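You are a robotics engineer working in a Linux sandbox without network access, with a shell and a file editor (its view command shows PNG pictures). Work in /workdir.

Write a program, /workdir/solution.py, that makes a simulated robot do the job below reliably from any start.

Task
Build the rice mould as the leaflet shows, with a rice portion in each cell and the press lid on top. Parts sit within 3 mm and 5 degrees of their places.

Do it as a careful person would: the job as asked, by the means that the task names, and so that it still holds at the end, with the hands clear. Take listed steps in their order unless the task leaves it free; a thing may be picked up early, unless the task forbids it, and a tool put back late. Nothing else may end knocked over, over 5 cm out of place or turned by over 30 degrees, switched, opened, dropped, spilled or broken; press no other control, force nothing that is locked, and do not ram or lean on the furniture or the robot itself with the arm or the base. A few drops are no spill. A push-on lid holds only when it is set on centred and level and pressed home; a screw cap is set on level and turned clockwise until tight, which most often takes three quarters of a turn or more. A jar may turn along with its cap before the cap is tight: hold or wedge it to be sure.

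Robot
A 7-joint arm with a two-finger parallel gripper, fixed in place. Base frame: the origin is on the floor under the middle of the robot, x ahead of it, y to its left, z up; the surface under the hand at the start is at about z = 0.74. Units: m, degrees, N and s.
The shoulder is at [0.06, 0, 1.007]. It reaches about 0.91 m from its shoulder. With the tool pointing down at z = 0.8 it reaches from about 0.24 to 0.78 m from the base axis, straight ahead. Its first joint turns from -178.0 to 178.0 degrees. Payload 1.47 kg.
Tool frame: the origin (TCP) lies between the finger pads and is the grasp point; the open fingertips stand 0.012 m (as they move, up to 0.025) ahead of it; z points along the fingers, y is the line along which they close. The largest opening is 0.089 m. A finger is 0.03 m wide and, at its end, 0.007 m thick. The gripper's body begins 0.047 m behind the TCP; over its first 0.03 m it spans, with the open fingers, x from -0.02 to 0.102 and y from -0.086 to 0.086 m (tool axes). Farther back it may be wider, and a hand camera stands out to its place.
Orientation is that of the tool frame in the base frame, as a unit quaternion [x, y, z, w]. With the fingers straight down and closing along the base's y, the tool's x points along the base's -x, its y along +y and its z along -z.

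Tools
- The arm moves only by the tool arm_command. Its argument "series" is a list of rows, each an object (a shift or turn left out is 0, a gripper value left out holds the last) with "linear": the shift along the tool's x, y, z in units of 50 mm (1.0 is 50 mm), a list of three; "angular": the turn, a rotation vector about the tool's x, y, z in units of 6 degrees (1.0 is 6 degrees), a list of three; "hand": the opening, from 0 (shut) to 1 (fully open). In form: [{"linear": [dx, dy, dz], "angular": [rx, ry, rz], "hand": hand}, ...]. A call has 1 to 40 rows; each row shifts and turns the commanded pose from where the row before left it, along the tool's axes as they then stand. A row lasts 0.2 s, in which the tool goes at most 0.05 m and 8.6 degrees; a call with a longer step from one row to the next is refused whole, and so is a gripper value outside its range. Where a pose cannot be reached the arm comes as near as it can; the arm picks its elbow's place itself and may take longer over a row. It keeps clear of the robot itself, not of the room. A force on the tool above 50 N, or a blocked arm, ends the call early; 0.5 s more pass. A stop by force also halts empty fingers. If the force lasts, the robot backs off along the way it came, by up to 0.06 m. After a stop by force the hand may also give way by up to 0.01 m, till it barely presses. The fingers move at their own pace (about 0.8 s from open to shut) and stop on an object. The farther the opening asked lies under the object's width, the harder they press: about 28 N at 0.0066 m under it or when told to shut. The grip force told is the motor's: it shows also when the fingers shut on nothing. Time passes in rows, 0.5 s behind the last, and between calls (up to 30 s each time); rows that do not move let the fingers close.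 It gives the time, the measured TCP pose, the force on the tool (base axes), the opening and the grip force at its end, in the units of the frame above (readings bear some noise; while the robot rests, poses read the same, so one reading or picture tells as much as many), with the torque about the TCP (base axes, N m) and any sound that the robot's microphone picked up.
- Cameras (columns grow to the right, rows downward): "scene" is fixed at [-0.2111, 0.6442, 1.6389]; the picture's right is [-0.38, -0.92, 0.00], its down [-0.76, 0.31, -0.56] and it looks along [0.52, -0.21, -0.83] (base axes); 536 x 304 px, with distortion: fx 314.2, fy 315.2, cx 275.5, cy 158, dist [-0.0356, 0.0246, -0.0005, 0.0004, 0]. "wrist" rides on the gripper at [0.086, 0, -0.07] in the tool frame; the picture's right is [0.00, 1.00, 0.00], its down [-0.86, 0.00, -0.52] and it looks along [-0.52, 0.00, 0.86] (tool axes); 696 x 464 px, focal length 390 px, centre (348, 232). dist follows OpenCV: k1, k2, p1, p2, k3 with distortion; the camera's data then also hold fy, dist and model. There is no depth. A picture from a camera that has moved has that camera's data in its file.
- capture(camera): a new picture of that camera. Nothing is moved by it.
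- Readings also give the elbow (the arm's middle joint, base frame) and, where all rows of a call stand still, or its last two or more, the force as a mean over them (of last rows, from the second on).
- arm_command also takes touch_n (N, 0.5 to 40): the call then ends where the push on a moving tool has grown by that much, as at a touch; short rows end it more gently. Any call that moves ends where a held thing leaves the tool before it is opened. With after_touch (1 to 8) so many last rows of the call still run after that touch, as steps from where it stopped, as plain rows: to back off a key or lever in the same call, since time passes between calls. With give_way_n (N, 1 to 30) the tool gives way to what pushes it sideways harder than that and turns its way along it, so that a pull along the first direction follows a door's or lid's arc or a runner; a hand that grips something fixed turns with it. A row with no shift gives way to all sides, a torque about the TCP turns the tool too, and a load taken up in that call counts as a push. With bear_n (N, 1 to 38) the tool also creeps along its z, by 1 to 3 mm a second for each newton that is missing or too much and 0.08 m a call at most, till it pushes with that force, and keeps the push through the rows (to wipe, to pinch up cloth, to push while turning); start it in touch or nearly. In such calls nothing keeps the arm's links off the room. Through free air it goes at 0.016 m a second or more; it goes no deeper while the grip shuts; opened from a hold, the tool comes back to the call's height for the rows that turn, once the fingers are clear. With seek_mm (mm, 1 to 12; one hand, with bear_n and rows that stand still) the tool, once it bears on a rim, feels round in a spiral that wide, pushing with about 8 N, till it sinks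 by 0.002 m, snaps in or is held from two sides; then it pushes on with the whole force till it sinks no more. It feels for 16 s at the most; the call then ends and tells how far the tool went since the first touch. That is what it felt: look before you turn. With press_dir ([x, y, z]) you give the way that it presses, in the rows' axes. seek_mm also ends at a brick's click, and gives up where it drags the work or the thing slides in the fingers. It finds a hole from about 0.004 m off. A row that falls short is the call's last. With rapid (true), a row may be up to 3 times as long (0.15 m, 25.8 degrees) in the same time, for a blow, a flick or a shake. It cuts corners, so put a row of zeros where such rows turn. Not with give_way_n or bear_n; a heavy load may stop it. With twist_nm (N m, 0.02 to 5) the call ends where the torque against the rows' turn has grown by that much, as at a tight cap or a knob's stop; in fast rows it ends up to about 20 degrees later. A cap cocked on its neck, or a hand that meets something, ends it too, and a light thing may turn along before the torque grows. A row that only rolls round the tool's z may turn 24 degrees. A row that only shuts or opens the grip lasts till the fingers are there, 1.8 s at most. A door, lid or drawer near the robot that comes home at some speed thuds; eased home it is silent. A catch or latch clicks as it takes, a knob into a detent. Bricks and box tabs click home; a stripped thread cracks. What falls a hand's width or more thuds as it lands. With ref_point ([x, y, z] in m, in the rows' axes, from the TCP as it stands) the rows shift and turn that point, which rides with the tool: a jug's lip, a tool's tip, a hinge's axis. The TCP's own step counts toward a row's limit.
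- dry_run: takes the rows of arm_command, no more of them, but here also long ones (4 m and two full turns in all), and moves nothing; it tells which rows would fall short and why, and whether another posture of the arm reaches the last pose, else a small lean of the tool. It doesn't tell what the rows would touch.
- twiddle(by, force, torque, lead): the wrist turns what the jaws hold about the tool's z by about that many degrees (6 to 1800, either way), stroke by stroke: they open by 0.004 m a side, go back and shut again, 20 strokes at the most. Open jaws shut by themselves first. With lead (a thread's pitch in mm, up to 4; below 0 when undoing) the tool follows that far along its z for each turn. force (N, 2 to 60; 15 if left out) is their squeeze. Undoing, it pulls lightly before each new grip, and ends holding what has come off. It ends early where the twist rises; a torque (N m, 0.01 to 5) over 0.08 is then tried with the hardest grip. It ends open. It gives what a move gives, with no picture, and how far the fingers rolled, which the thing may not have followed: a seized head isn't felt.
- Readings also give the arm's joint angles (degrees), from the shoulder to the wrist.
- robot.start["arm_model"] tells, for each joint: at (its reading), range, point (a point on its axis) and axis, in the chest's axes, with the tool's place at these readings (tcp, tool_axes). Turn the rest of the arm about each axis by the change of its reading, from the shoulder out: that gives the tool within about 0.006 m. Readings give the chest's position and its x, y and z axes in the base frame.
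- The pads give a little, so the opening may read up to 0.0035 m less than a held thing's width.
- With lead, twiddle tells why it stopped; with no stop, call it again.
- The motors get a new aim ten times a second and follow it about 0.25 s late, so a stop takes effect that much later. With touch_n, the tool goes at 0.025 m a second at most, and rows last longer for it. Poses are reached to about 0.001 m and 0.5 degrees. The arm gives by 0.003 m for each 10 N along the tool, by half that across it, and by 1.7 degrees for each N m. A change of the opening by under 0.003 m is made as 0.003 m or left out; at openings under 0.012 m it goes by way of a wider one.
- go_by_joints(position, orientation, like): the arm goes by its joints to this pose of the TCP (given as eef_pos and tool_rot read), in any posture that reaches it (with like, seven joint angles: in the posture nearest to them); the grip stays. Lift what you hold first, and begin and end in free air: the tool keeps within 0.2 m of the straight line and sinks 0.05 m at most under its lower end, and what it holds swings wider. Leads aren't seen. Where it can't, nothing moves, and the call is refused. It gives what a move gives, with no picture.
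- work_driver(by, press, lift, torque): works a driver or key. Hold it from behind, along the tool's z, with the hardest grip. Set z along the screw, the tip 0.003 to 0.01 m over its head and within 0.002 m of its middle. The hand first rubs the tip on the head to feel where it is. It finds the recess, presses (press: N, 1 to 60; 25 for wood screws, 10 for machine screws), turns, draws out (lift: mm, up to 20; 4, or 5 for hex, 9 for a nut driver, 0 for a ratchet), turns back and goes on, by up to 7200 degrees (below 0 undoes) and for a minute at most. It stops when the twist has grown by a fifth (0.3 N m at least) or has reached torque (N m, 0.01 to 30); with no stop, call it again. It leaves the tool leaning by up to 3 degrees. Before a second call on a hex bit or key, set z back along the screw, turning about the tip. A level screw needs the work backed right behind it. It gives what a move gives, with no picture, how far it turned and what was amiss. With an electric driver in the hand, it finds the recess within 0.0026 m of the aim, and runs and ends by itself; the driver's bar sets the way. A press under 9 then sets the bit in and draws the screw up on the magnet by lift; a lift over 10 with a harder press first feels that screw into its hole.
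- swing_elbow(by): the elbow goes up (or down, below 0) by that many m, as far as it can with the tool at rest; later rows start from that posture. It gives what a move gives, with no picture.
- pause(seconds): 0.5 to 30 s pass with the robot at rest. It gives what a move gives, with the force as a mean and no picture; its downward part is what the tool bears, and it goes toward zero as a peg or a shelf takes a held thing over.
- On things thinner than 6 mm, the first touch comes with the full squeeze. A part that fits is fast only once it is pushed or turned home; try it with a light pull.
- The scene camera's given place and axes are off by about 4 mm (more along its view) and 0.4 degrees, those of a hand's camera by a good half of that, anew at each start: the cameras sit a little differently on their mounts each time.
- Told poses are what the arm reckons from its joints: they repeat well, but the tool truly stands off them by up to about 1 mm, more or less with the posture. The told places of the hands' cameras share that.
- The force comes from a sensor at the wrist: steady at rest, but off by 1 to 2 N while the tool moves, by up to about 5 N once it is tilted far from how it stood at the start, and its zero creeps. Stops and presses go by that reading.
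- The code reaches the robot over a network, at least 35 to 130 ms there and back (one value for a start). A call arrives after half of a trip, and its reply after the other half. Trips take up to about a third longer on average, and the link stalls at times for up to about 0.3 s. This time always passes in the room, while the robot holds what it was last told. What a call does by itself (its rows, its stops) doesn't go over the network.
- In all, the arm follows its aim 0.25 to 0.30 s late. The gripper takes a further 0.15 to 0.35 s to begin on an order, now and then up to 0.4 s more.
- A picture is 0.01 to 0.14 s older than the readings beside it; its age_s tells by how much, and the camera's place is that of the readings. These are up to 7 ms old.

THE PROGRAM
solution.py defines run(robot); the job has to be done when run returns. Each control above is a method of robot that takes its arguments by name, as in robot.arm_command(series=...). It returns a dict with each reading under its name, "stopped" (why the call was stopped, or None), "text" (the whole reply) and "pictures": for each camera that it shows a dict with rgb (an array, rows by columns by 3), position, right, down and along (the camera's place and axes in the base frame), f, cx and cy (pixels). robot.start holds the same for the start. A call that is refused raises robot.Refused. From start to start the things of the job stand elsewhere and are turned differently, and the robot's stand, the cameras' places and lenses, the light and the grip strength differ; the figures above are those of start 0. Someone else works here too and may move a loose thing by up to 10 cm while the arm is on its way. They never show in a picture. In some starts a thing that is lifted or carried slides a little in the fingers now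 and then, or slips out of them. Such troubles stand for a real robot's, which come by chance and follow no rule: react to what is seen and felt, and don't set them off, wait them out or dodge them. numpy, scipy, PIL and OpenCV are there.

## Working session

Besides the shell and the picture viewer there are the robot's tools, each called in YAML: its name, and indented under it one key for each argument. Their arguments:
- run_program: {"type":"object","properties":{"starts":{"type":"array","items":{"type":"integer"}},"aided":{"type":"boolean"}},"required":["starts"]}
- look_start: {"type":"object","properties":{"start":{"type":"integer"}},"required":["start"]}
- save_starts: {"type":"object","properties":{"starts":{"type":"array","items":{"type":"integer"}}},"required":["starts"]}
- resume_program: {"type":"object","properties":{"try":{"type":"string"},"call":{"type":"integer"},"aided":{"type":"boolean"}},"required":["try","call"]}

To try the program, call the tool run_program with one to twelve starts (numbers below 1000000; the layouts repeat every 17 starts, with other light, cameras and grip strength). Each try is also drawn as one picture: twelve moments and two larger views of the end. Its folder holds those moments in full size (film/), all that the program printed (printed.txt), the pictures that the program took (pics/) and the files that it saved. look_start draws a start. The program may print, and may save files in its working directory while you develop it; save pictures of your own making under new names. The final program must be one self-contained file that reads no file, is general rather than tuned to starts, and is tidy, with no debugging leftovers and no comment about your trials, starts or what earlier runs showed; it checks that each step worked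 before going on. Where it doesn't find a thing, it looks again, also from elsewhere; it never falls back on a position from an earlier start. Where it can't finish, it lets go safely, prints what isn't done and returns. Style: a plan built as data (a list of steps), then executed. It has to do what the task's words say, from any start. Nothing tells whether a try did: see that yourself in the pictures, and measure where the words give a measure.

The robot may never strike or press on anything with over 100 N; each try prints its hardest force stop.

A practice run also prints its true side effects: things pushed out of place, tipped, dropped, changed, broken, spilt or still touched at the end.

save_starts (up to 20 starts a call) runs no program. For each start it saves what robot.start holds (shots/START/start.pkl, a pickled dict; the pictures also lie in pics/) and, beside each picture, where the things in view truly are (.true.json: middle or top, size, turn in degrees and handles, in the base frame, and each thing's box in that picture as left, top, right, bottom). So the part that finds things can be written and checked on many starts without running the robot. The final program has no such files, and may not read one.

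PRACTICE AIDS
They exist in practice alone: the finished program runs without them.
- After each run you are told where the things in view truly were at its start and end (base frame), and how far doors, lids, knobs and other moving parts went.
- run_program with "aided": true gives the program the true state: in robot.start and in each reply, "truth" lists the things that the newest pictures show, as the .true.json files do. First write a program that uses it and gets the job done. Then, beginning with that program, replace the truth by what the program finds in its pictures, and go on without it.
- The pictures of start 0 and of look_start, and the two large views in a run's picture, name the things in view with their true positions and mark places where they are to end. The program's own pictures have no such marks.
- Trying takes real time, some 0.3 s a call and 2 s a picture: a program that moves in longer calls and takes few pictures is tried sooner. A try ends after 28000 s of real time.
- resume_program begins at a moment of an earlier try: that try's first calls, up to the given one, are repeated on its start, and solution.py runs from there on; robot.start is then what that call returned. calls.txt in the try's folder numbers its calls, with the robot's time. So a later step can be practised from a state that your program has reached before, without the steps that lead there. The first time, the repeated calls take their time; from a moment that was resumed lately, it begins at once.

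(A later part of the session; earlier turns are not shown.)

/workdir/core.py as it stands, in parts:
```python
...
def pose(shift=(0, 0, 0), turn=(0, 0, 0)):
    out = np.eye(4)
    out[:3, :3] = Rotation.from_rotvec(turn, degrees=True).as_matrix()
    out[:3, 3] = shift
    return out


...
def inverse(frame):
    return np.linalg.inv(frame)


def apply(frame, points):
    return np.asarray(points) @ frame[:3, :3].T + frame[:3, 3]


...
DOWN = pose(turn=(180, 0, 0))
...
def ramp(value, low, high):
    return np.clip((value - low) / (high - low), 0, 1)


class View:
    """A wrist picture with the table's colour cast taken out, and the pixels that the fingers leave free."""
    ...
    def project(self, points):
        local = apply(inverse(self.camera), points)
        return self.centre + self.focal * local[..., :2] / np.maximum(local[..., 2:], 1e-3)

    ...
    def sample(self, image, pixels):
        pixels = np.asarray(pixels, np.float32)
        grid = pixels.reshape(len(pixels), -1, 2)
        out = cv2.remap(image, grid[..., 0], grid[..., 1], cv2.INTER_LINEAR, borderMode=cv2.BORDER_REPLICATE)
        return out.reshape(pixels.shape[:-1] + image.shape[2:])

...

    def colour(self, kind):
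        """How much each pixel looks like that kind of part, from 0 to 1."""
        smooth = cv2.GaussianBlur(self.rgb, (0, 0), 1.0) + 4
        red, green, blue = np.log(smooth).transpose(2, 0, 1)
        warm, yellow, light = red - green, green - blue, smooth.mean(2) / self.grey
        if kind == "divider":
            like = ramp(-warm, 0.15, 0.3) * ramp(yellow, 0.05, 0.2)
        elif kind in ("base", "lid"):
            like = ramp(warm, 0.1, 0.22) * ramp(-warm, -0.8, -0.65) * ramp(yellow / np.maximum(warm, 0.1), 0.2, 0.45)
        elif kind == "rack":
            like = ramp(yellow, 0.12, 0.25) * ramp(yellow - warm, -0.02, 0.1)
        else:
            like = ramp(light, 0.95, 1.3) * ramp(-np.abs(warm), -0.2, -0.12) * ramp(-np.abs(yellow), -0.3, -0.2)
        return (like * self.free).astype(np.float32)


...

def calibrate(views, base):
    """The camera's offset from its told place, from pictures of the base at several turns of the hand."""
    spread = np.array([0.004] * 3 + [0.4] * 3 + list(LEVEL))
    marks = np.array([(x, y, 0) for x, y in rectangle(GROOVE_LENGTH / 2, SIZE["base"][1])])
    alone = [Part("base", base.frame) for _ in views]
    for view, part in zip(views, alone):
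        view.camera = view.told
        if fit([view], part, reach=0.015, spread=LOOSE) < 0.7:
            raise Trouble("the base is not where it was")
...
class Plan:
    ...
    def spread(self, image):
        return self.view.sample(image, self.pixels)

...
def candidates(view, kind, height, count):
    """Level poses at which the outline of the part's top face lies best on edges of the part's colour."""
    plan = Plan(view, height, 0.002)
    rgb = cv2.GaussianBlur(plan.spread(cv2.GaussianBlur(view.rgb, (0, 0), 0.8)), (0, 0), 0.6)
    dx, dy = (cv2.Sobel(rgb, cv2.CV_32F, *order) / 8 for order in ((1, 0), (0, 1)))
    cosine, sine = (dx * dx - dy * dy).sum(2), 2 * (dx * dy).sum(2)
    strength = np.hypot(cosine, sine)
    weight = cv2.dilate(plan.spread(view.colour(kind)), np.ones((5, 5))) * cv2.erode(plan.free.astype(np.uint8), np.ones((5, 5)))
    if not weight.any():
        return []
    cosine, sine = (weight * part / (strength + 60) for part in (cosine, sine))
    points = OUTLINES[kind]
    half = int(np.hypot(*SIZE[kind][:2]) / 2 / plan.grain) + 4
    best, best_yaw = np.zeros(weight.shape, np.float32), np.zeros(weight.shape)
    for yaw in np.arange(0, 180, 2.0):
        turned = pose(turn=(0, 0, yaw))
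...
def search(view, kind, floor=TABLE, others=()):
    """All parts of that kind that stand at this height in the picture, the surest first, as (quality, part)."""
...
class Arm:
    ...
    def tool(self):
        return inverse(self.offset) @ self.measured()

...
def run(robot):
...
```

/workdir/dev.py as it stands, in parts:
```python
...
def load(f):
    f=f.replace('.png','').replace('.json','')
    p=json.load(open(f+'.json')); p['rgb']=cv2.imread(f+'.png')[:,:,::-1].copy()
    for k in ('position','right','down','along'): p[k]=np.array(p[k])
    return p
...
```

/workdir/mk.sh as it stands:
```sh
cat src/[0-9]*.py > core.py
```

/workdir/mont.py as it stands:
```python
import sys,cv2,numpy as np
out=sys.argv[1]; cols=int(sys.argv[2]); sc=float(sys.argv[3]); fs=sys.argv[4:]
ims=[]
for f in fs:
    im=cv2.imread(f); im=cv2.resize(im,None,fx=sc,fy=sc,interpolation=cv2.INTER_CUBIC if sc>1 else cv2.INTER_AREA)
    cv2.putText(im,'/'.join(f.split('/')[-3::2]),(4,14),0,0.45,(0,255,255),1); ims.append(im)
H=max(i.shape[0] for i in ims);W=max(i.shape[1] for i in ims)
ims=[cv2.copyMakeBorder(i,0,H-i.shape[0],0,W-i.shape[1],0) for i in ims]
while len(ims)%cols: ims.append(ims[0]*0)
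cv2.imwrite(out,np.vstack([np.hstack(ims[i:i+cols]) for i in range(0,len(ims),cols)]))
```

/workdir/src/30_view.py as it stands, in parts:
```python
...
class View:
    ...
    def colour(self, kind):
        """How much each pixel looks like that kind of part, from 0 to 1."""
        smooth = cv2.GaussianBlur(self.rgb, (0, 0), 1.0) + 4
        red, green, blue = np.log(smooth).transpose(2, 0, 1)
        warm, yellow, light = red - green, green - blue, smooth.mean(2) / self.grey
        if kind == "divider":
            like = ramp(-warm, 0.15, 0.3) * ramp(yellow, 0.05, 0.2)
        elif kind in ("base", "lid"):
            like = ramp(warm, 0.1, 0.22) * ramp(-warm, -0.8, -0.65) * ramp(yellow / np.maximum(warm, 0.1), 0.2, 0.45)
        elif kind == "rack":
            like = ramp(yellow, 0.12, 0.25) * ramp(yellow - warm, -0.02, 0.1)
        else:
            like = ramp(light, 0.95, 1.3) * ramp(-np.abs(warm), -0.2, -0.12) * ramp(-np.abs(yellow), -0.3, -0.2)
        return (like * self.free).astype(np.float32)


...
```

View /workdir/v/a.png

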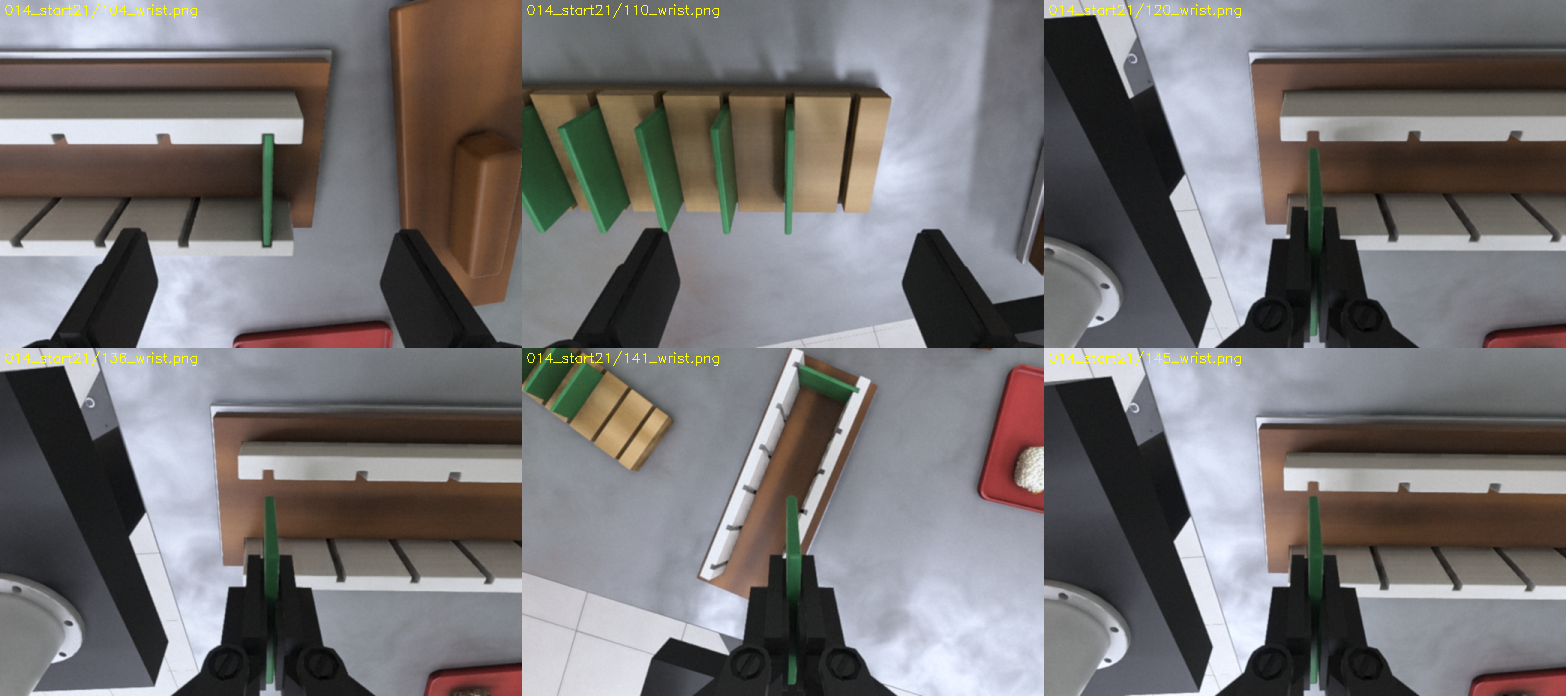

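```bash
cd /workdir && cat > t_inh.py <<'E'
import re,glob,sys
for f in sorted(glob.glob('runs/01[2-9]*/printed.txt')+glob.glob('runs/0[2-9]*/printed.txt')):
    for l in open(f):
        m=re.search(r'inhand (\S+) (\S+) T\((\S+) (\S+) (\S+) yaw (\S+) tilt (\S+)\)',l)
        if m:
            o,F,x,y,z,yaw,t=map(float,m.groups())
            if abs(x)>2.2 or abs(z)>2.2 or t>1: print(f[5:-12],l.strip()[:80])
E
python3 t_inh.py; python3 - <<'E'
import re,subprocess
fs=[]
for s in (20,25,30,24,28):
    d=f'runs/014_start{s}'
    ts=[float(l.split()[0]) for l in open(d+'/printed.txt') if 'inhand 0.03' in l][:2]
    import glob,json
    for f in sorted(glob.glob(d+'/pics/*_wrist.json')):
        pass
    calls=[l.split() for l in open(d+'/calls.txt')]
    caps=[float(c[1]) for c in calls if c[3]=='capture']
    pics=sorted(glob.glob(d+'/pics/*_wrist.png'))[1:]
    for t in ts[-1:]:
        i=min(range(len(caps)),key=lambda i:abs(caps[i]-t)); fs+= [pics[i]] + ([pics[i+1]] if s==20 else [])
subprocess.run(['python3','mont.py','v/a.png','3','0.75']+fs)
E
```

```text
012_start0 85.1   inhand 0.0119 27.6 T(-0.4 -0.4 -7.0 yaw 0 tilt 1)
012_start10 365.9   inhand 0.0327 5.2 T(-0.6 -1.3 0.3 yaw -0 tilt 11)
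012_start10 390.8   inhand 0.0327 4.9 T(-0.2 -0.8 0.2 yaw 1 tilt 10)
012_start3 458.9   inhand 0.0221 26.3 T(1.6 -3.0 -5.8 yaw 0 tilt 0)
012_start3 487.6   inhand 0.0221 25.9 T(1.2 -4.1 -7.4 yaw 0 tilt 0)
012_start6 68.4   inhand 0.0119 26.6 T(-0.9 -0.5 -32.3 yaw -0 tilt 4)
012_start6 70.8   inhand 0.0119 26.6 T(-0.3 -0.6 -31.9 yaw -0 tilt 4)
012_start6 74.2   inhand 0.0119 26.7 T(3.6 -0.6 -12.9 yaw -0 tilt 2)
012_start6 114.7   inhand 0.0119 26.4 T(-2.1 0.6 -5.5 yaw 0 tilt 3)
014_start21 91.3   inhand 0.012 28.4 T(0.4 0.4 -1.1 yaw 0 tilt 2)
014_start21 174.2   inhand 0.0039 26.0 T(-6.3 0.0 13.5 yaw -0 tilt 0)
014_start21 183.6   inhand 0.0039 25.2 T(-6.6 0.1 13.8 yaw -0 tilt 0)
014_start24 86.4   inhand 0.012 24.9 T(0.8 -0.9 1.0 yaw 0 tilt 2)
014_start27 119.1   inhand 0.004 18.9 T(8.3 1.2 -0.1 yaw 0 tilt 1)
014_start27 175.5   inhand 0.004 19.3 T(5.3 1.3 0.2 yaw -0 tilt 0)
014_start28 193.6   inhand 0.004 25.4 T(-2.8 -0.1 0.7 yaw -0 tilt 0)
014_start28 223.3   inhand 0.004 25.3 T(-2.8 -0.8 0.6 yaw -0 tilt 0)
014_start28 252.5   inhand 0.004 25.4 T(-2.3 -0.4 0.8 yaw -0 tilt 0)
014_start28 280.3   inhand 0.004 26.0 T(-2.3 -0.2 0.5 yaw -0 tilt 0)
014_start30 87.8   inhand 0.012 27.7 T(-1.3 -0.2 -4.0 yaw 1 tilt 0)
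014_start30 144.0   inhand 0.004 25.8 T(2.6 -1.2 -0.1 yaw 1 tilt 0)
```

View /workdir/v/a.png

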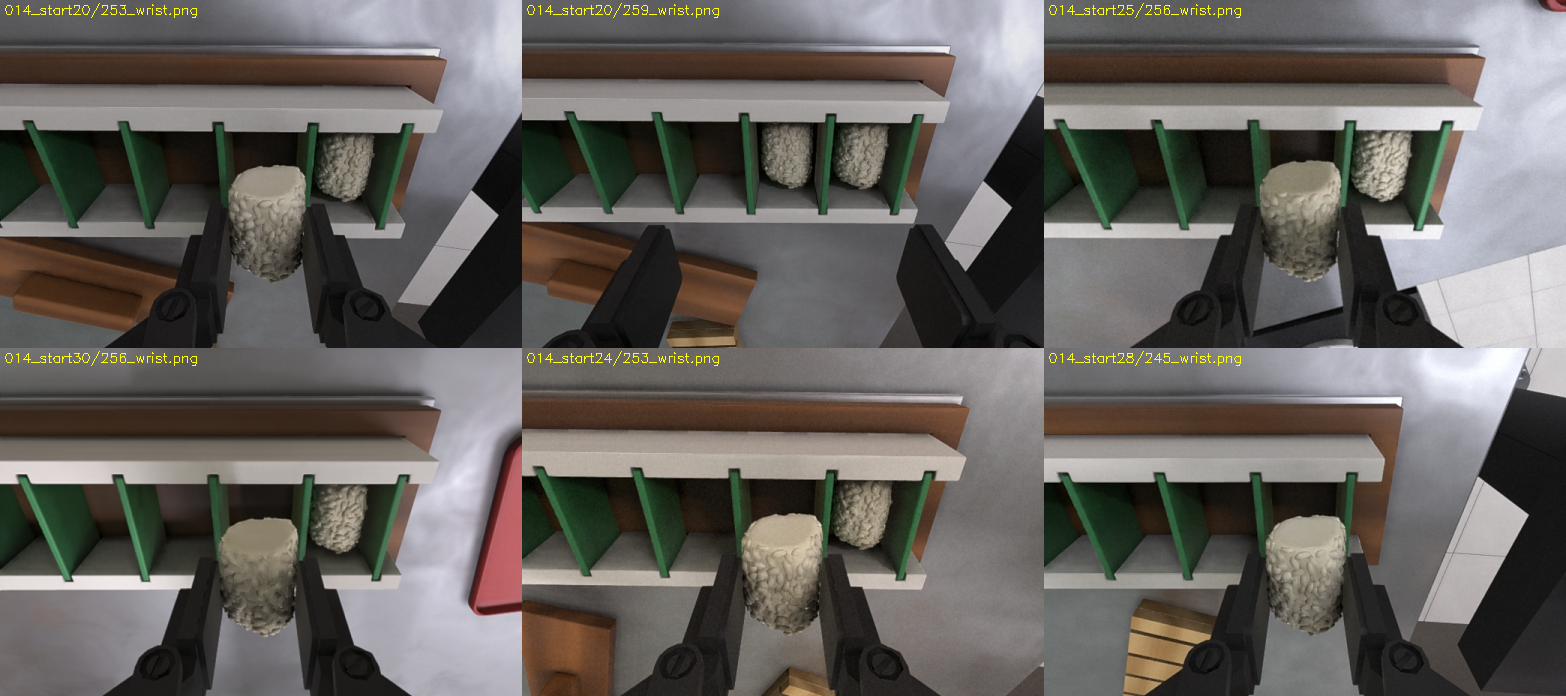

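```bash
cd /workdir && grep -v '^ *$' runs/014_start27/printed.txt | sed -n '/== divider 1/,$p' | grep "confirm\|held\|inhand\|seat" | cut -c1-150 | head -16; echo; grep -v '^ *$' runs/014_start28/printed.txt | sed -n '/== divider 3/,$p' | grep "confirm\|held\|inhand\|seat" | cut -c1-150 | head -8; grep -h "seat 0.0015" runs/014*/printed.txt | wc -l;  grep -h "seat 0 " runs/014*/printed.txt | wc -l; grep -h " check " runs/014*/printed.txt | awk '{print $3}' | sort -n | head -12 | tr '\n' ' '; grep -h "confirm 0\.[0-7]" runs/014*/printed.txt | cut -c1-130 | head -20
```

```text
 106.9   confirm 0.80 0 1.00 [-6.59 2.27 0.00 | 0.00 0.00 0.96] T(8.6 1.0 0.0 yaw -0 tilt 0)
 119.1   inhand 0.004 18.9 T(8.3 1.2 -0.1 yaw 0 tilt 1)
 119.1   held 0.80 [7.86 0.19 1.20 | -0.00 0.01 -0.12] T(0.4 1.0 -1.3 yaw 0 tilt 1)
 126.0   seat 0 [0.14 -0.10 -0.87 | -0.10 -0.03 0.07] [-0.1, 0.3, 0.7] [-0.08, 0.0, 0.0]
 136.7   confirm 0.97 2 1.00 [2.16 2.59 0.00 | 0.00 0.00 0.86] T(-1.1 0.7 0.0 yaw -0 tilt 0)
 148.8   inhand 0.004 18.6 T(-0.4 1.0 -0.2 yaw -0 tilt 0)
 148.8   held 1.00 [-0.71 0.37 0.88 | 0.01 0.00 0.02] T(0.3 0.7 -1.1 yaw -0 tilt 0)
 155.6   seat 0 [-0.05 -0.21 -0.75 | 0.07 -0.21 0.24] [-0.2, 0.2, 0.2] [-0.04, -0.03, 0.0]
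 164.5   confirm 0.90 0 1.00 [-2.60 2.72 0.00 | 0.00 0.00 0.79] T(5.2 -0.1 0.0 yaw -0 tilt 0)
 175.5   inhand 0.004 19.3 T(5.3 1.3 0.2 yaw -0 tilt 0)
 175.5   held 0.93 [4.98 0.27 1.13 | -0.00 0.00 -0.04] T(0.3 1.0 -0.9 yaw -0 tilt 0)
 182.2   seat 0 [0.11 0.12 -0.99 | 0.22 0.08 -0.22] [-0.1, 0.6, 1.0] [-0.09, -0.04, 0.01]
 192.8   confirm 0.97 2 1.00 [1.58 2.61 0.00 | 0.00 0.00 0.88] T(-0.2 0.9 0.0 yaw -0 tilt 0)
 200.3 STOPPED stopped in row 2: the held thing left the tool; the commanded pose is now the measured one [0.5643, 0.1901, 0.8759] 0.0
 200.3 TROUBLE a move was stopped: stopped in row 2: the held thing left the tool; the commanded pose is now the measured one

 182.4   confirm 0.97 2 1.00 [-5.06 6.28 0.00 | 0.00 0.00 0.44] T(-2.0 0.1 0.0 yaw 0 tilt 0)
 193.6   inhand 0.004 25.4 T(-2.8 -0.1 0.7 yaw -0 tilt 0)
 193.6   held 1.00 [-1.38 0.23 1.30 | -0.00 0.01 -0.03] T(-1.4 -0.3 -0.6 yaw -0 tilt 0)
 200.5   seat 0 [-0.02 -0.51 -0.87 | -0.01 0.17 -0.19] [0.3, 0.1, 0.3] [0.0, 0.03, 0.0]
 210.4   confirm 0.97 2 1.00 [-4.81 6.47 0.00 | 0.00 0.00 0.61] T(-2.2 0.5 0.0 yaw -0 tilt 0)
 223.3   inhand 0.004 25.3 T(-2.8 -0.8 0.6 yaw -0 tilt 0)
 223.3   held 1.00 [-1.21 0.18 1.44 | 0.00 0.01 -0.03] T(-1.6 -1.0 -0.8 yaw -0 tilt 0)
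 230.2   seat 0 [-0.40 -0.49 -1.00 | 0.01 -0.15 0.26] [0.2, 0.0, 0.1] [0.01, 0.0, 0.0]
8
67
0.83 0.85 0.87 0.88 0.88 0.89 0.90 0.90 0.90 0.90 0.90 0.90  219.1   confirm 0.72 0 1.00 [-0.49 -3.61 0.00 | 0.00 0.00 0.45] T(-0.3 2.5 0.0 yaw -0 tilt 7)
 252.1   confirm 0.69 0 1.00 [-0.33 -6.35 0.00 | 0.00 0.00 0.59] T(-0.6 1.4 0.0 yaw -0 tilt 7)
 129.7   confirm 0.78 2 1.00 [0.05 0.11 0.00 | 0.00 0.00 -1.58] T(-0.9 -0.7 0.0 yaw 1 tilt 0)
```

```bash
cd /workdir && python3 - <<'E'
def sub(f,a,b,n=1):
    s=open(f).read(); assert a in s,(f,a); open(f,'w').write(s.replace(a,b,n))
sub('src/30_view.py','''    def colour(self, kind):
        """How much each pixel looks like that kind of part, from 0 to 1."""
''','''    def colour(self, kind):
        """How much each pixel looks like that kind of part, from 0 to 1."""
''')
sub('src/30_view.py','''        elif kind == "rack":
''','''        elif kind == "rice":
            like = ramp(warm, -0.15, -0.08) * ramp(-warm, -0.3, -0.15) * ramp(warm + yellow, 0.03, 0.1) * ramp(light, 0.4, 0.8)
        elif kind == "rack":
''')
sub('src/30_view.py','''        return (like * self.free).astype(np.float32)
''','''        return like.astype(np.float32)
''')
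sub('src/40_find.py','plan.spread(view.colour(kind))','plan.spread(view.colour(kind) * view.free)')
sub('src/30_view.py','''def calibrate(views, base):''','''def slide_of(view, kind, middle, half, rounding, ends, spread):
    """How far a part that is seen end-on has slid along its x and z, from where its colour ends in the picture.

    The frame middle lies in the part's middle, half is its half length and height, and ends picks the near
    lower corner (1) and the far upper corner (-1). Returns the shift in that frame, or None if an end is not seen.
    """
    eye = apply(inverse(middle), view.camera[:3, 3]) * (1, 0, 1)
    colour, steps = view.colour(kind), np.arange(-0.024, 0.02, 0.0002)
    rows, misses = [np.array([X, Z]) * 0.0003 / np.array(spread)[:, None]], [0.0, 0.0]
    for end in ends:
        corner = end * (np.sign(eye[0]) * (half[0] - rounding) * X - (half[1] - rounding) * Z)
        outward = np.cross(corner - eye, Y) / np.linalg.norm(corner - eye)
        outward *= np.sign(outward @ corner)
        line = corner + (rounding + steps)[:, None, None] * outward + np.array([-0.0006, 0, 0.0006])[:, None] * Y
        pixels = view.project(apply(middle, line))
        inside = np.all((pixels > 1) & (pixels < np.array(colour.shape[::-1]) - 2), axis=(1, 2))
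        filled = np.cumsum((view.sample(colour, pixels).mean(1) - 0.5) * inside)
        last = filled.argmax()
        if filled[last] < 5 or filled[last] - filled[-1] < 2:
            return None
        rows.append(outward[None])
        misses.append(steps[last])
    return np.linalg.lstsq(np.vstack(rows), np.array(misses), rcond=None)[0]


def calibrate(views, base):''')
E
sh mk.sh; cat > replay.py <<'E'
import re,glob,numpy as np,core as C,dev
def events(d,pat):
    txt=open(d+'/printed.txt').read()
    m=re.search(r'cal \[(.*?)\]',txt)
    if not m: return
    v=np.array(m.group(1).replace('|','').split(),float); cor=C.pose(v[:3]/1000,v[3:])
    calls=[l.split() for l in open(d+'/calls.txt')]
    caps=[float(c[1]) for c in calls if c[3]=='capture']
    pics=sorted(glob.glob(d+'/pics/*_wrist.png'))[1:]
    lines=txt.splitlines(); grasp=None
    for k,l in enumerate(lines):
        if ' grasp ' in l: grasp=l.split()[2:]
        if re.search(pat,l):
            t=float(l.split()[0]); i=min(range(len(caps)),key=lambda i:abs(caps[i]-t))
            yield l,pics[i],cor,grasp
def T(l):
    m=re.search(r'T\((\S+) (\S+) (\S+) yaw (\S+) tilt (\S+)\)',l); return np.array(m.groups(),float) if m else None
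E
cat > t_end.py <<'E'
from replay import *
from core import *
E=[];R=[]
for d in sorted(glob.glob('runs/01[24]_*')):
    e=[];r=[]
    for l,f,cor,g in events(d,'inhand 0.0(0|3)'):
        if g[4]!='0' or T(l) is None: continue
        op=float(l.split()[2]); v=View(dev.load(f),cor,op); t=T(l)
        if op<0.01:
            if t[2]>10: continue
            s=slide_of(v,'divider',v.tool@DOWN@pose((0,0,-0.020)),(0.033,0.020),0.0007,(1,-1),(0.005,0.005))
            if s is None: print('none',f); continue
            e.append('%.1f/%.1f,%.1f/%.1f'%(s[0]*1000,t[0],s[2]*1000,t[2]))
        else:
            s=slide_of(v,'rice',v.tool@DOWN@pose((0,0,-0.009-0.0165)),(0.0255,0.0165),0.002,(1,),(0.005,0.0005))
            if s is None: print('none',f); continue
            r.append('%.1f/%.1f'%(s[0]*1000,t[0]))
    print(d[5:],*e,'|',*r)
E
python3 t_end.py
```

```text
none runs/012_start0/pics/097_wrist.png
none runs/012_start0/pics/120_wrist.png
012_start0 |
none runs/012_start1/pics/098_wrist.png
none runs/012_start1/pics/124_wrist.png
none runs/012_start1/pics/147_wrist.png
none runs/012_start1/pics/170_wrist.png
none runs/012_start1/pics/192_wrist.png
none runs/012_start1/pics/214_wrist.png
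012_start1 | -3.6/0.6 -3.6/-0.1 -3.9/0.3 -3.4/-0.1 -4.3/0.7
none runs/012_start10/pics/098_wrist.png
none runs/012_start10/pics/121_wrist.png
none runs/012_start10/pics/144_wrist.png
none runs/012_start10/pics/170_wrist.png
none runs/012_start10/pics/192_wrist.png
none runs/012_start10/pics/214_wrist.png
012_start10 | -3.6/0.1 -3.2/-0.1 -3.9/0.2 -1.6/-0.6
none runs/012_start13/pics/108_wrist.png
none runs/012_start13/pics/135_wrist.png
012_start13 |
012_start2 -1.1/0.6,0.0/0.0 -0.3/-0.7,0.3/0.7 -0.9/0.6,-0.1/0.8 -0.5/0.6,-0.0/0.2 -0.5/0.1,-0.0/0.2 -0.0/-0.2,-0.0/-0.2 | -3.6/0.8 -3.6/0.2 -3.6/0.4 -3.6/0.7 -3.9/0.7
none runs/012_start3/pics/105_wrist.png
none runs/012_start3/pics/128_wrist.png
none runs/012_start3/pics/151_wrist.png
none runs/012_start3/pics/173_wrist.png
none runs/012_start3/pics/195_wrist.png
none runs/012_start3/pics/217_wrist.png
012_start3 | -3.2/0.9 -3.9/1.1 -2.8/-0.2 -4.6/1.6 -3.4/0.1
012_start6 |
012_start9 |
none runs/014_start20/pics/097_wrist.png
none runs/014_start20/pics/120_wrist.png
none runs/014_start20/pics/143_wrist.png
none runs/014_start20/pics/166_wrist.png
none runs/014_start20/pics/188_wrist.png
none runs/014_start20/pics/210_wrist.png
014_start20 | -3.9/1.0 -3.6/0.6 -3.4/0.0 -3.6/0.1 -4.1/1.3
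none runs/014_start21/pics/097_wrist.png
none runs/014_start21/pics/120_wrist.png
014_start21 |
none runs/014_start22/pics/098_wrist.png
none runs/014_start22/pics/121_wrist.png
none runs/014_start22/pics/144_wrist.png
014_start22 |
none runs/014_start23/pics/109_wrist.png
none runs/014_start23/pics/132_wrist.png
none runs/014_start23/pics/155_wrist.png
none runs/014_start23/pics/177_wrist.png
none runs/014_start23/pics/199_wrist.png
none runs/014_start23/pics/221_wrist.png
014_start23 |
none runs/014_start24/pics/090_wrist.png
none runs/014_start24/pics/117_wrist.png
none runs/014_start24/pics/140_wrist.png
none runs/014_start24/pics/163_wrist.png
none runs/014_start24/pics/185_wrist.png
none runs/014_start24/pics/210_wrist.png
014_start24 | -3.0/-1.3 -3.4/-0.3
014_start25 0.3/-0.8,0.2/-0.0 -0.5/-0.7,-0.0/-0.1 0.3/-0.9,0.6/0.0 -0.5/-0.5,-0.0/-0.2 0.1/-0.3,0.8/-0.0 -0.2/-1.1,0.1/-0.3 | -4.1/0.4 -2.3/-0.7 -3.6/0.1 -4.1/0.8 -3.4/0.2
014_start26 |
none runs/014_start27/pics/098_wrist.png
none runs/014_start27/pics/145_wrist.png
014_start27 -0.2/-0.4,-0.3/-0.2 |
none runs/014_start28/pics/107_wrist.png
none runs/014_start28/pics/130_wrist.png
none runs/014_start28/pics/156_wrist.png
none runs/014_start28/pics/179_wrist.png
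none runs/014_start28/pics/201_wrist.png
none runs/014_start28/pics/223_wrist.png
014_start28 | -3.7/-1.2
014_start29 |
none runs/014_start30/pics/098_wrist.png
none runs/014_start30/pics/121_wrist.png
none runs/014_start30/pics/148_wrist.png
none runs/014_start30/pics/170_wrist.png
none runs/014_start30/pics/192_wrist.png
none runs/014_start30/pics/214_wrist.png
014_start30 | -4.4/1.3 -3.5/0.2 -4.1/0.4 -3.2/0.0 -3.9/0.1
014_start31 |
```

```bash
cd /workdir && python3 - <<'E'
import cv2,numpy as np,dev
from core import *
ims=[]
for f in ['012_start1/pics/098','012_start10/pics/098','012_start2/pics/098','014_start20/pics/097','014_start23/pics/109','014_start24/pics/090','014_start28/pics/107','014_start30/pics/098']:
    import os
    if not os.path.exists(f'runs/{f}_wrist.png'): continue
    v=View(dev.load(f'runs/{f}_wrist.png'),np.eye(4),0.004)
    a=np.clip(v.rgb[160:,320:376,::-1]*1.8,0,255).astype(np.uint8); c=(v.colour('divider')[160:,320:376]*255).astype(np.uint8)
    ims.append(cv2.resize(np.hstack([a,np.dstack([c]*3)]),None,fx=2,fy=2,interpolation=cv2.INTER_NEAREST))
    print(f,v.rgb[[250,330,400,430],348].round().tolist())
cv2.imwrite('v/a.png',np.hstack(ims))
E
```

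```text
012_start1/pics/098 [[50.0, 101.0, 62.0], [30.0, 59.0, 38.0], [31.0, 37.0, 31.0], [49.0, 87.0, 56.0]]
012_start10/pics/098 [[31.0, 64.0, 38.0], [26.0, 40.0, 30.0], [65.0, 74.0, 69.0], [86.0, 118.0, 96.0]]
014_start20/pics/097 [[51.0, 43.0, 30.0], [29.0, 29.0, 30.0], [26.0, 26.0, 27.0], [20.0, 18.0, 18.0]]
014_start23/pics/109 [[73.0, 64.0, 44.0], [34.0, 49.0, 34.0], [61.0, 62.0, 64.0], [98.0, 99.0, 104.0]]
014_start24/pics/090 [[51.0, 107.0, 64.0], [36.0, 76.0, 48.0], [31.0, 31.0, 28.0], [41.0, 65.0, 44.0]]
014_start28/pics/107 [[50.0, 102.0, 65.0], [27.0, 62.0, 38.0], [22.0, 26.0, 22.0], [42.0, 64.0, 45.0]]
014_start30/pics/098 [[35.0, 67.0, 39.0], [19.0, 43.0, 24.0], [16.0, 18.0, 16.0], [48.0, 79.0, 55.0]]
```

View /workdir/v/a.png

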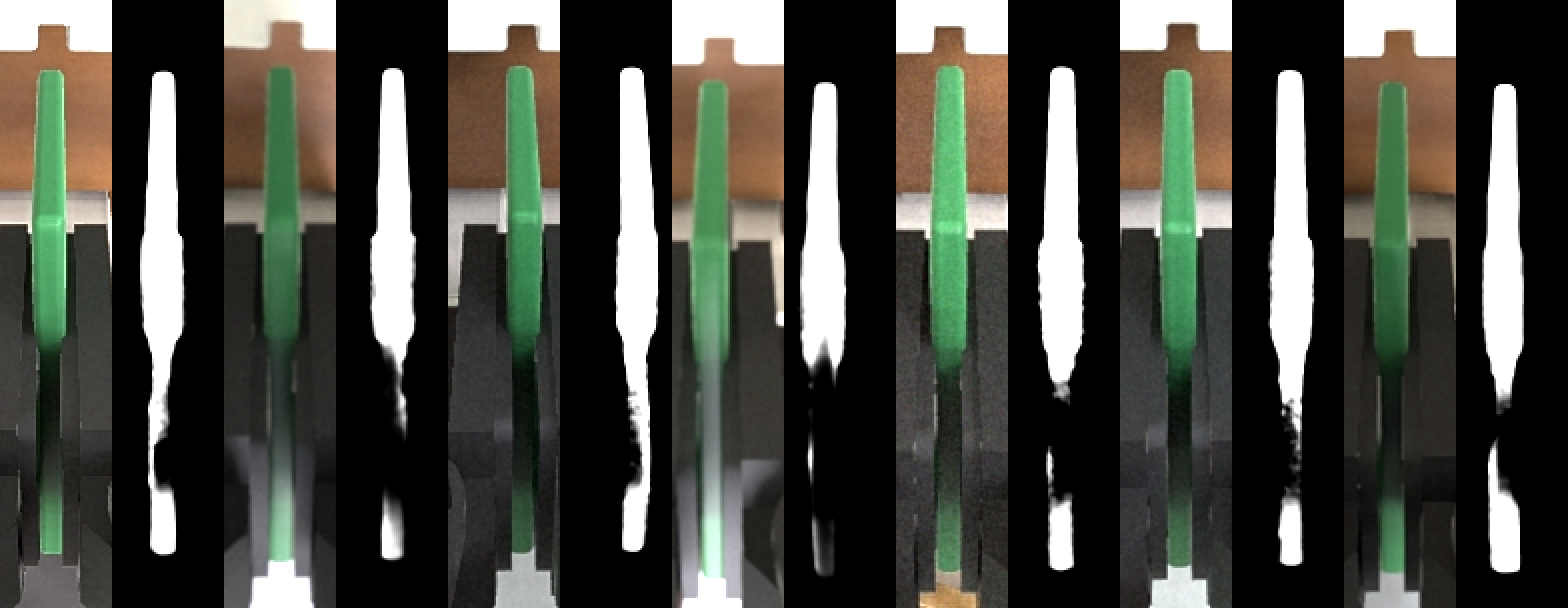

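```bash
cd /workdir && python3 - <<'E'
def sub(f,a,b,n=1):
    s=open(f).read(); assert a in s,(f,a); open(f,'w').write(s.replace(a,b,n))
sub('src/30_view.py','like = ramp(-warm, 0.15, 0.3) * ramp(yellow, 0.05, 0.2)','like = ramp(-warm, 0.04, 0.14) * ramp(yellow, 0.0, 0.06)')
sub('src/30_view.py','''        filled = np.cumsum((view.sample(colour, pixels).mean(1) - 0.5) * inside)
        last = filled.argmax()
        if filled[last] < 5 or filled[last] - filled[-1] < 2:
            return None
        rows.append(outward[None])
        misses.append(steps[last])
''','''        filled = gaussian_filter1d(view.sample(colour, pixels).mean(1), 3) > 0.5
        runs = np.flatnonzero(filled[:-1] & ~filled[1:] & inside[1:] & (np.convolve(filled, np.ones(10))[:len(steps) - 1] > 9))
        if not len(runs):
            return None
        last = steps[runs[np.abs(steps[runs]).argmin() if kind == "rice" else -1]]
        change = np.linalg.norm(gaussian_filter1d(view.sample(view.rgb, pixels).mean(1), 2, axis=0, order=1), axis=1)
        rows.append(outward[None])
        misses.append(steps[(change * (np.abs(steps - last) < 0.0015)).argmax()])
''')
sub('t_end.py','0.002,(1,)','0.010,(1,)')
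E
sh mk.sh; python3 t_end.py
```

```text
012_start0 0.6/-0.0,0.9/0.3 0.0/0.5,0.5/0.3 |
012_start1 0.6/0.0,1.3/0.3 -0.3/-0.1,0.7/-0.4 -0.1/-0.4,1.1/0.5 0.8/-0.6,1.7/0.7 0.8/-0.4,1.7/0.8 0.5/-0.2,1.0/0.2 | -0.2/0.6 -0.2/-0.1 -0.5/0.3 -0.0/-0.1 -1.2/0.7
012_start10 -0.0/0.1,0.9/-0.3 0.6/0.3,0.8/0.3 0.2/0.1,0.8/-0.2 0.2/0.0,0.8/0.2 0.5/0.1,1.0/0.1 1.1/-0.1,1.3/0.2 | -0.2/0.1 0.2/-0.1 -0.2/0.2 2.2/-0.6
012_start13 -0.2/-0.2,0.1/0.1 0.6/-0.4,0.9/0.6 |
012_start2 -0.6/0.6,0.6/0.0 0.9/-0.7,2.0/0.7 -0.0/0.6,0.9/0.8 0.5/0.6,1.0/0.2 0.5/0.1,1.0/0.2 0.8/-0.2,0.7/-0.2 | -0.2/0.8 -0.2/0.2 -0.2/0.4 -0.0/0.7 -0.2/0.7
012_start3 -0.1/0.5,0.6/0.3 0.8/0.5,0.7/-0.2 -0.3/1.0,0.3/-0.3 -0.1/0.6,0.6/-0.6 0.2/0.2,0.3/0.6 -0.3/0.5,0.3/-0.8 | 0.2/0.9 -0.5/1.1 0.7/-0.2 -1.5/1.6 -0.0/0.1
012_start6 |
012_start9 |
014_start20 0.8/-0.4,0.7/-0.5 0.0/0.3,0.9/-0.4 0.8/-0.3,0.7/-0.1 0.6/-0.3,0.8/0.3 1.2/-0.8,0.3/0.1 0.2/0.4,0.8/-0.0 | -0.5/1.0 -0.2/0.6 -0.0/0.0 -0.5/0.1 -1.0/1.3
014_start21 0.8/-0.3,0.7/-0.1 -0.9/1.4,0.4/-0.2 |
014_start22 -0.3/0.6,0.3/0.3 0.3/-0.3,0.2/0.3 0.5/0.4,-0.4/-0.1 |
014_start23 0.3/-1.0,1.1/0.9 -0.5/-0.1,0.9/-0.0 0.6/-1.2,1.3/0.0 1.4/-2.1,1.0/-0.2 0.3/-1.0,0.6/-0.5 0.9/-0.7,1.5/0.9 |
014_start24 0.3/-0.7,0.6/0.8 1.4/-0.9,1.5/0.1 0.8/-0.7,0.7/-0.1 1.1/-1.2,-0.1/-0.7 0.6/-0.2,0.8/0.4 0.3/-0.6,0.2/-0.7 | 0.5/-1.3 -0.2/-0.3
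014_start25 0.6/-0.8,0.4/-0.0 0.3/-0.7,0.6/-0.1 0.6/-0.9,0.4/0.0 0.2/-0.5,0.3/-0.2 0.6/-0.3,0.8/-0.0 0.9/-1.1,1.0/-0.3 | -0.2/0.4 1.2/-0.7 -0.2/0.1 -0.7/0.8 -0.0/0.2
014_start26 |
014_start27 -8.3/8.3,0.6/-0.1 0.6/-0.4,0.8/-0.2 -5.1/5.3,0.9/0.2 |
014_start28 0.9/-1.5,1.0/0.5 1.1/-1.7,0.9/-0.6 1.6/-2.8,1.4/0.7 1.1/-2.8,1.3/0.6 1.4/-2.3,1.5/0.8 1.6/-2.3,1.4/0.5 | -0.5/-1.2
014_start29 |
014_start30 0.5/-0.3,1.0/-0.3 -2.5/2.6,0.9/-0.1 1.0/0.3,1.0/0.0 0.6/-0.2,0.8/-0.4 0.8/-0.2,0.7/0.1 0.6/-0.7,0.8/0.9 | -0.7/1.3 0.2/0.2 -0.5/0.4 0.5/0.0 -0.2/0.1
014_start31 |
```

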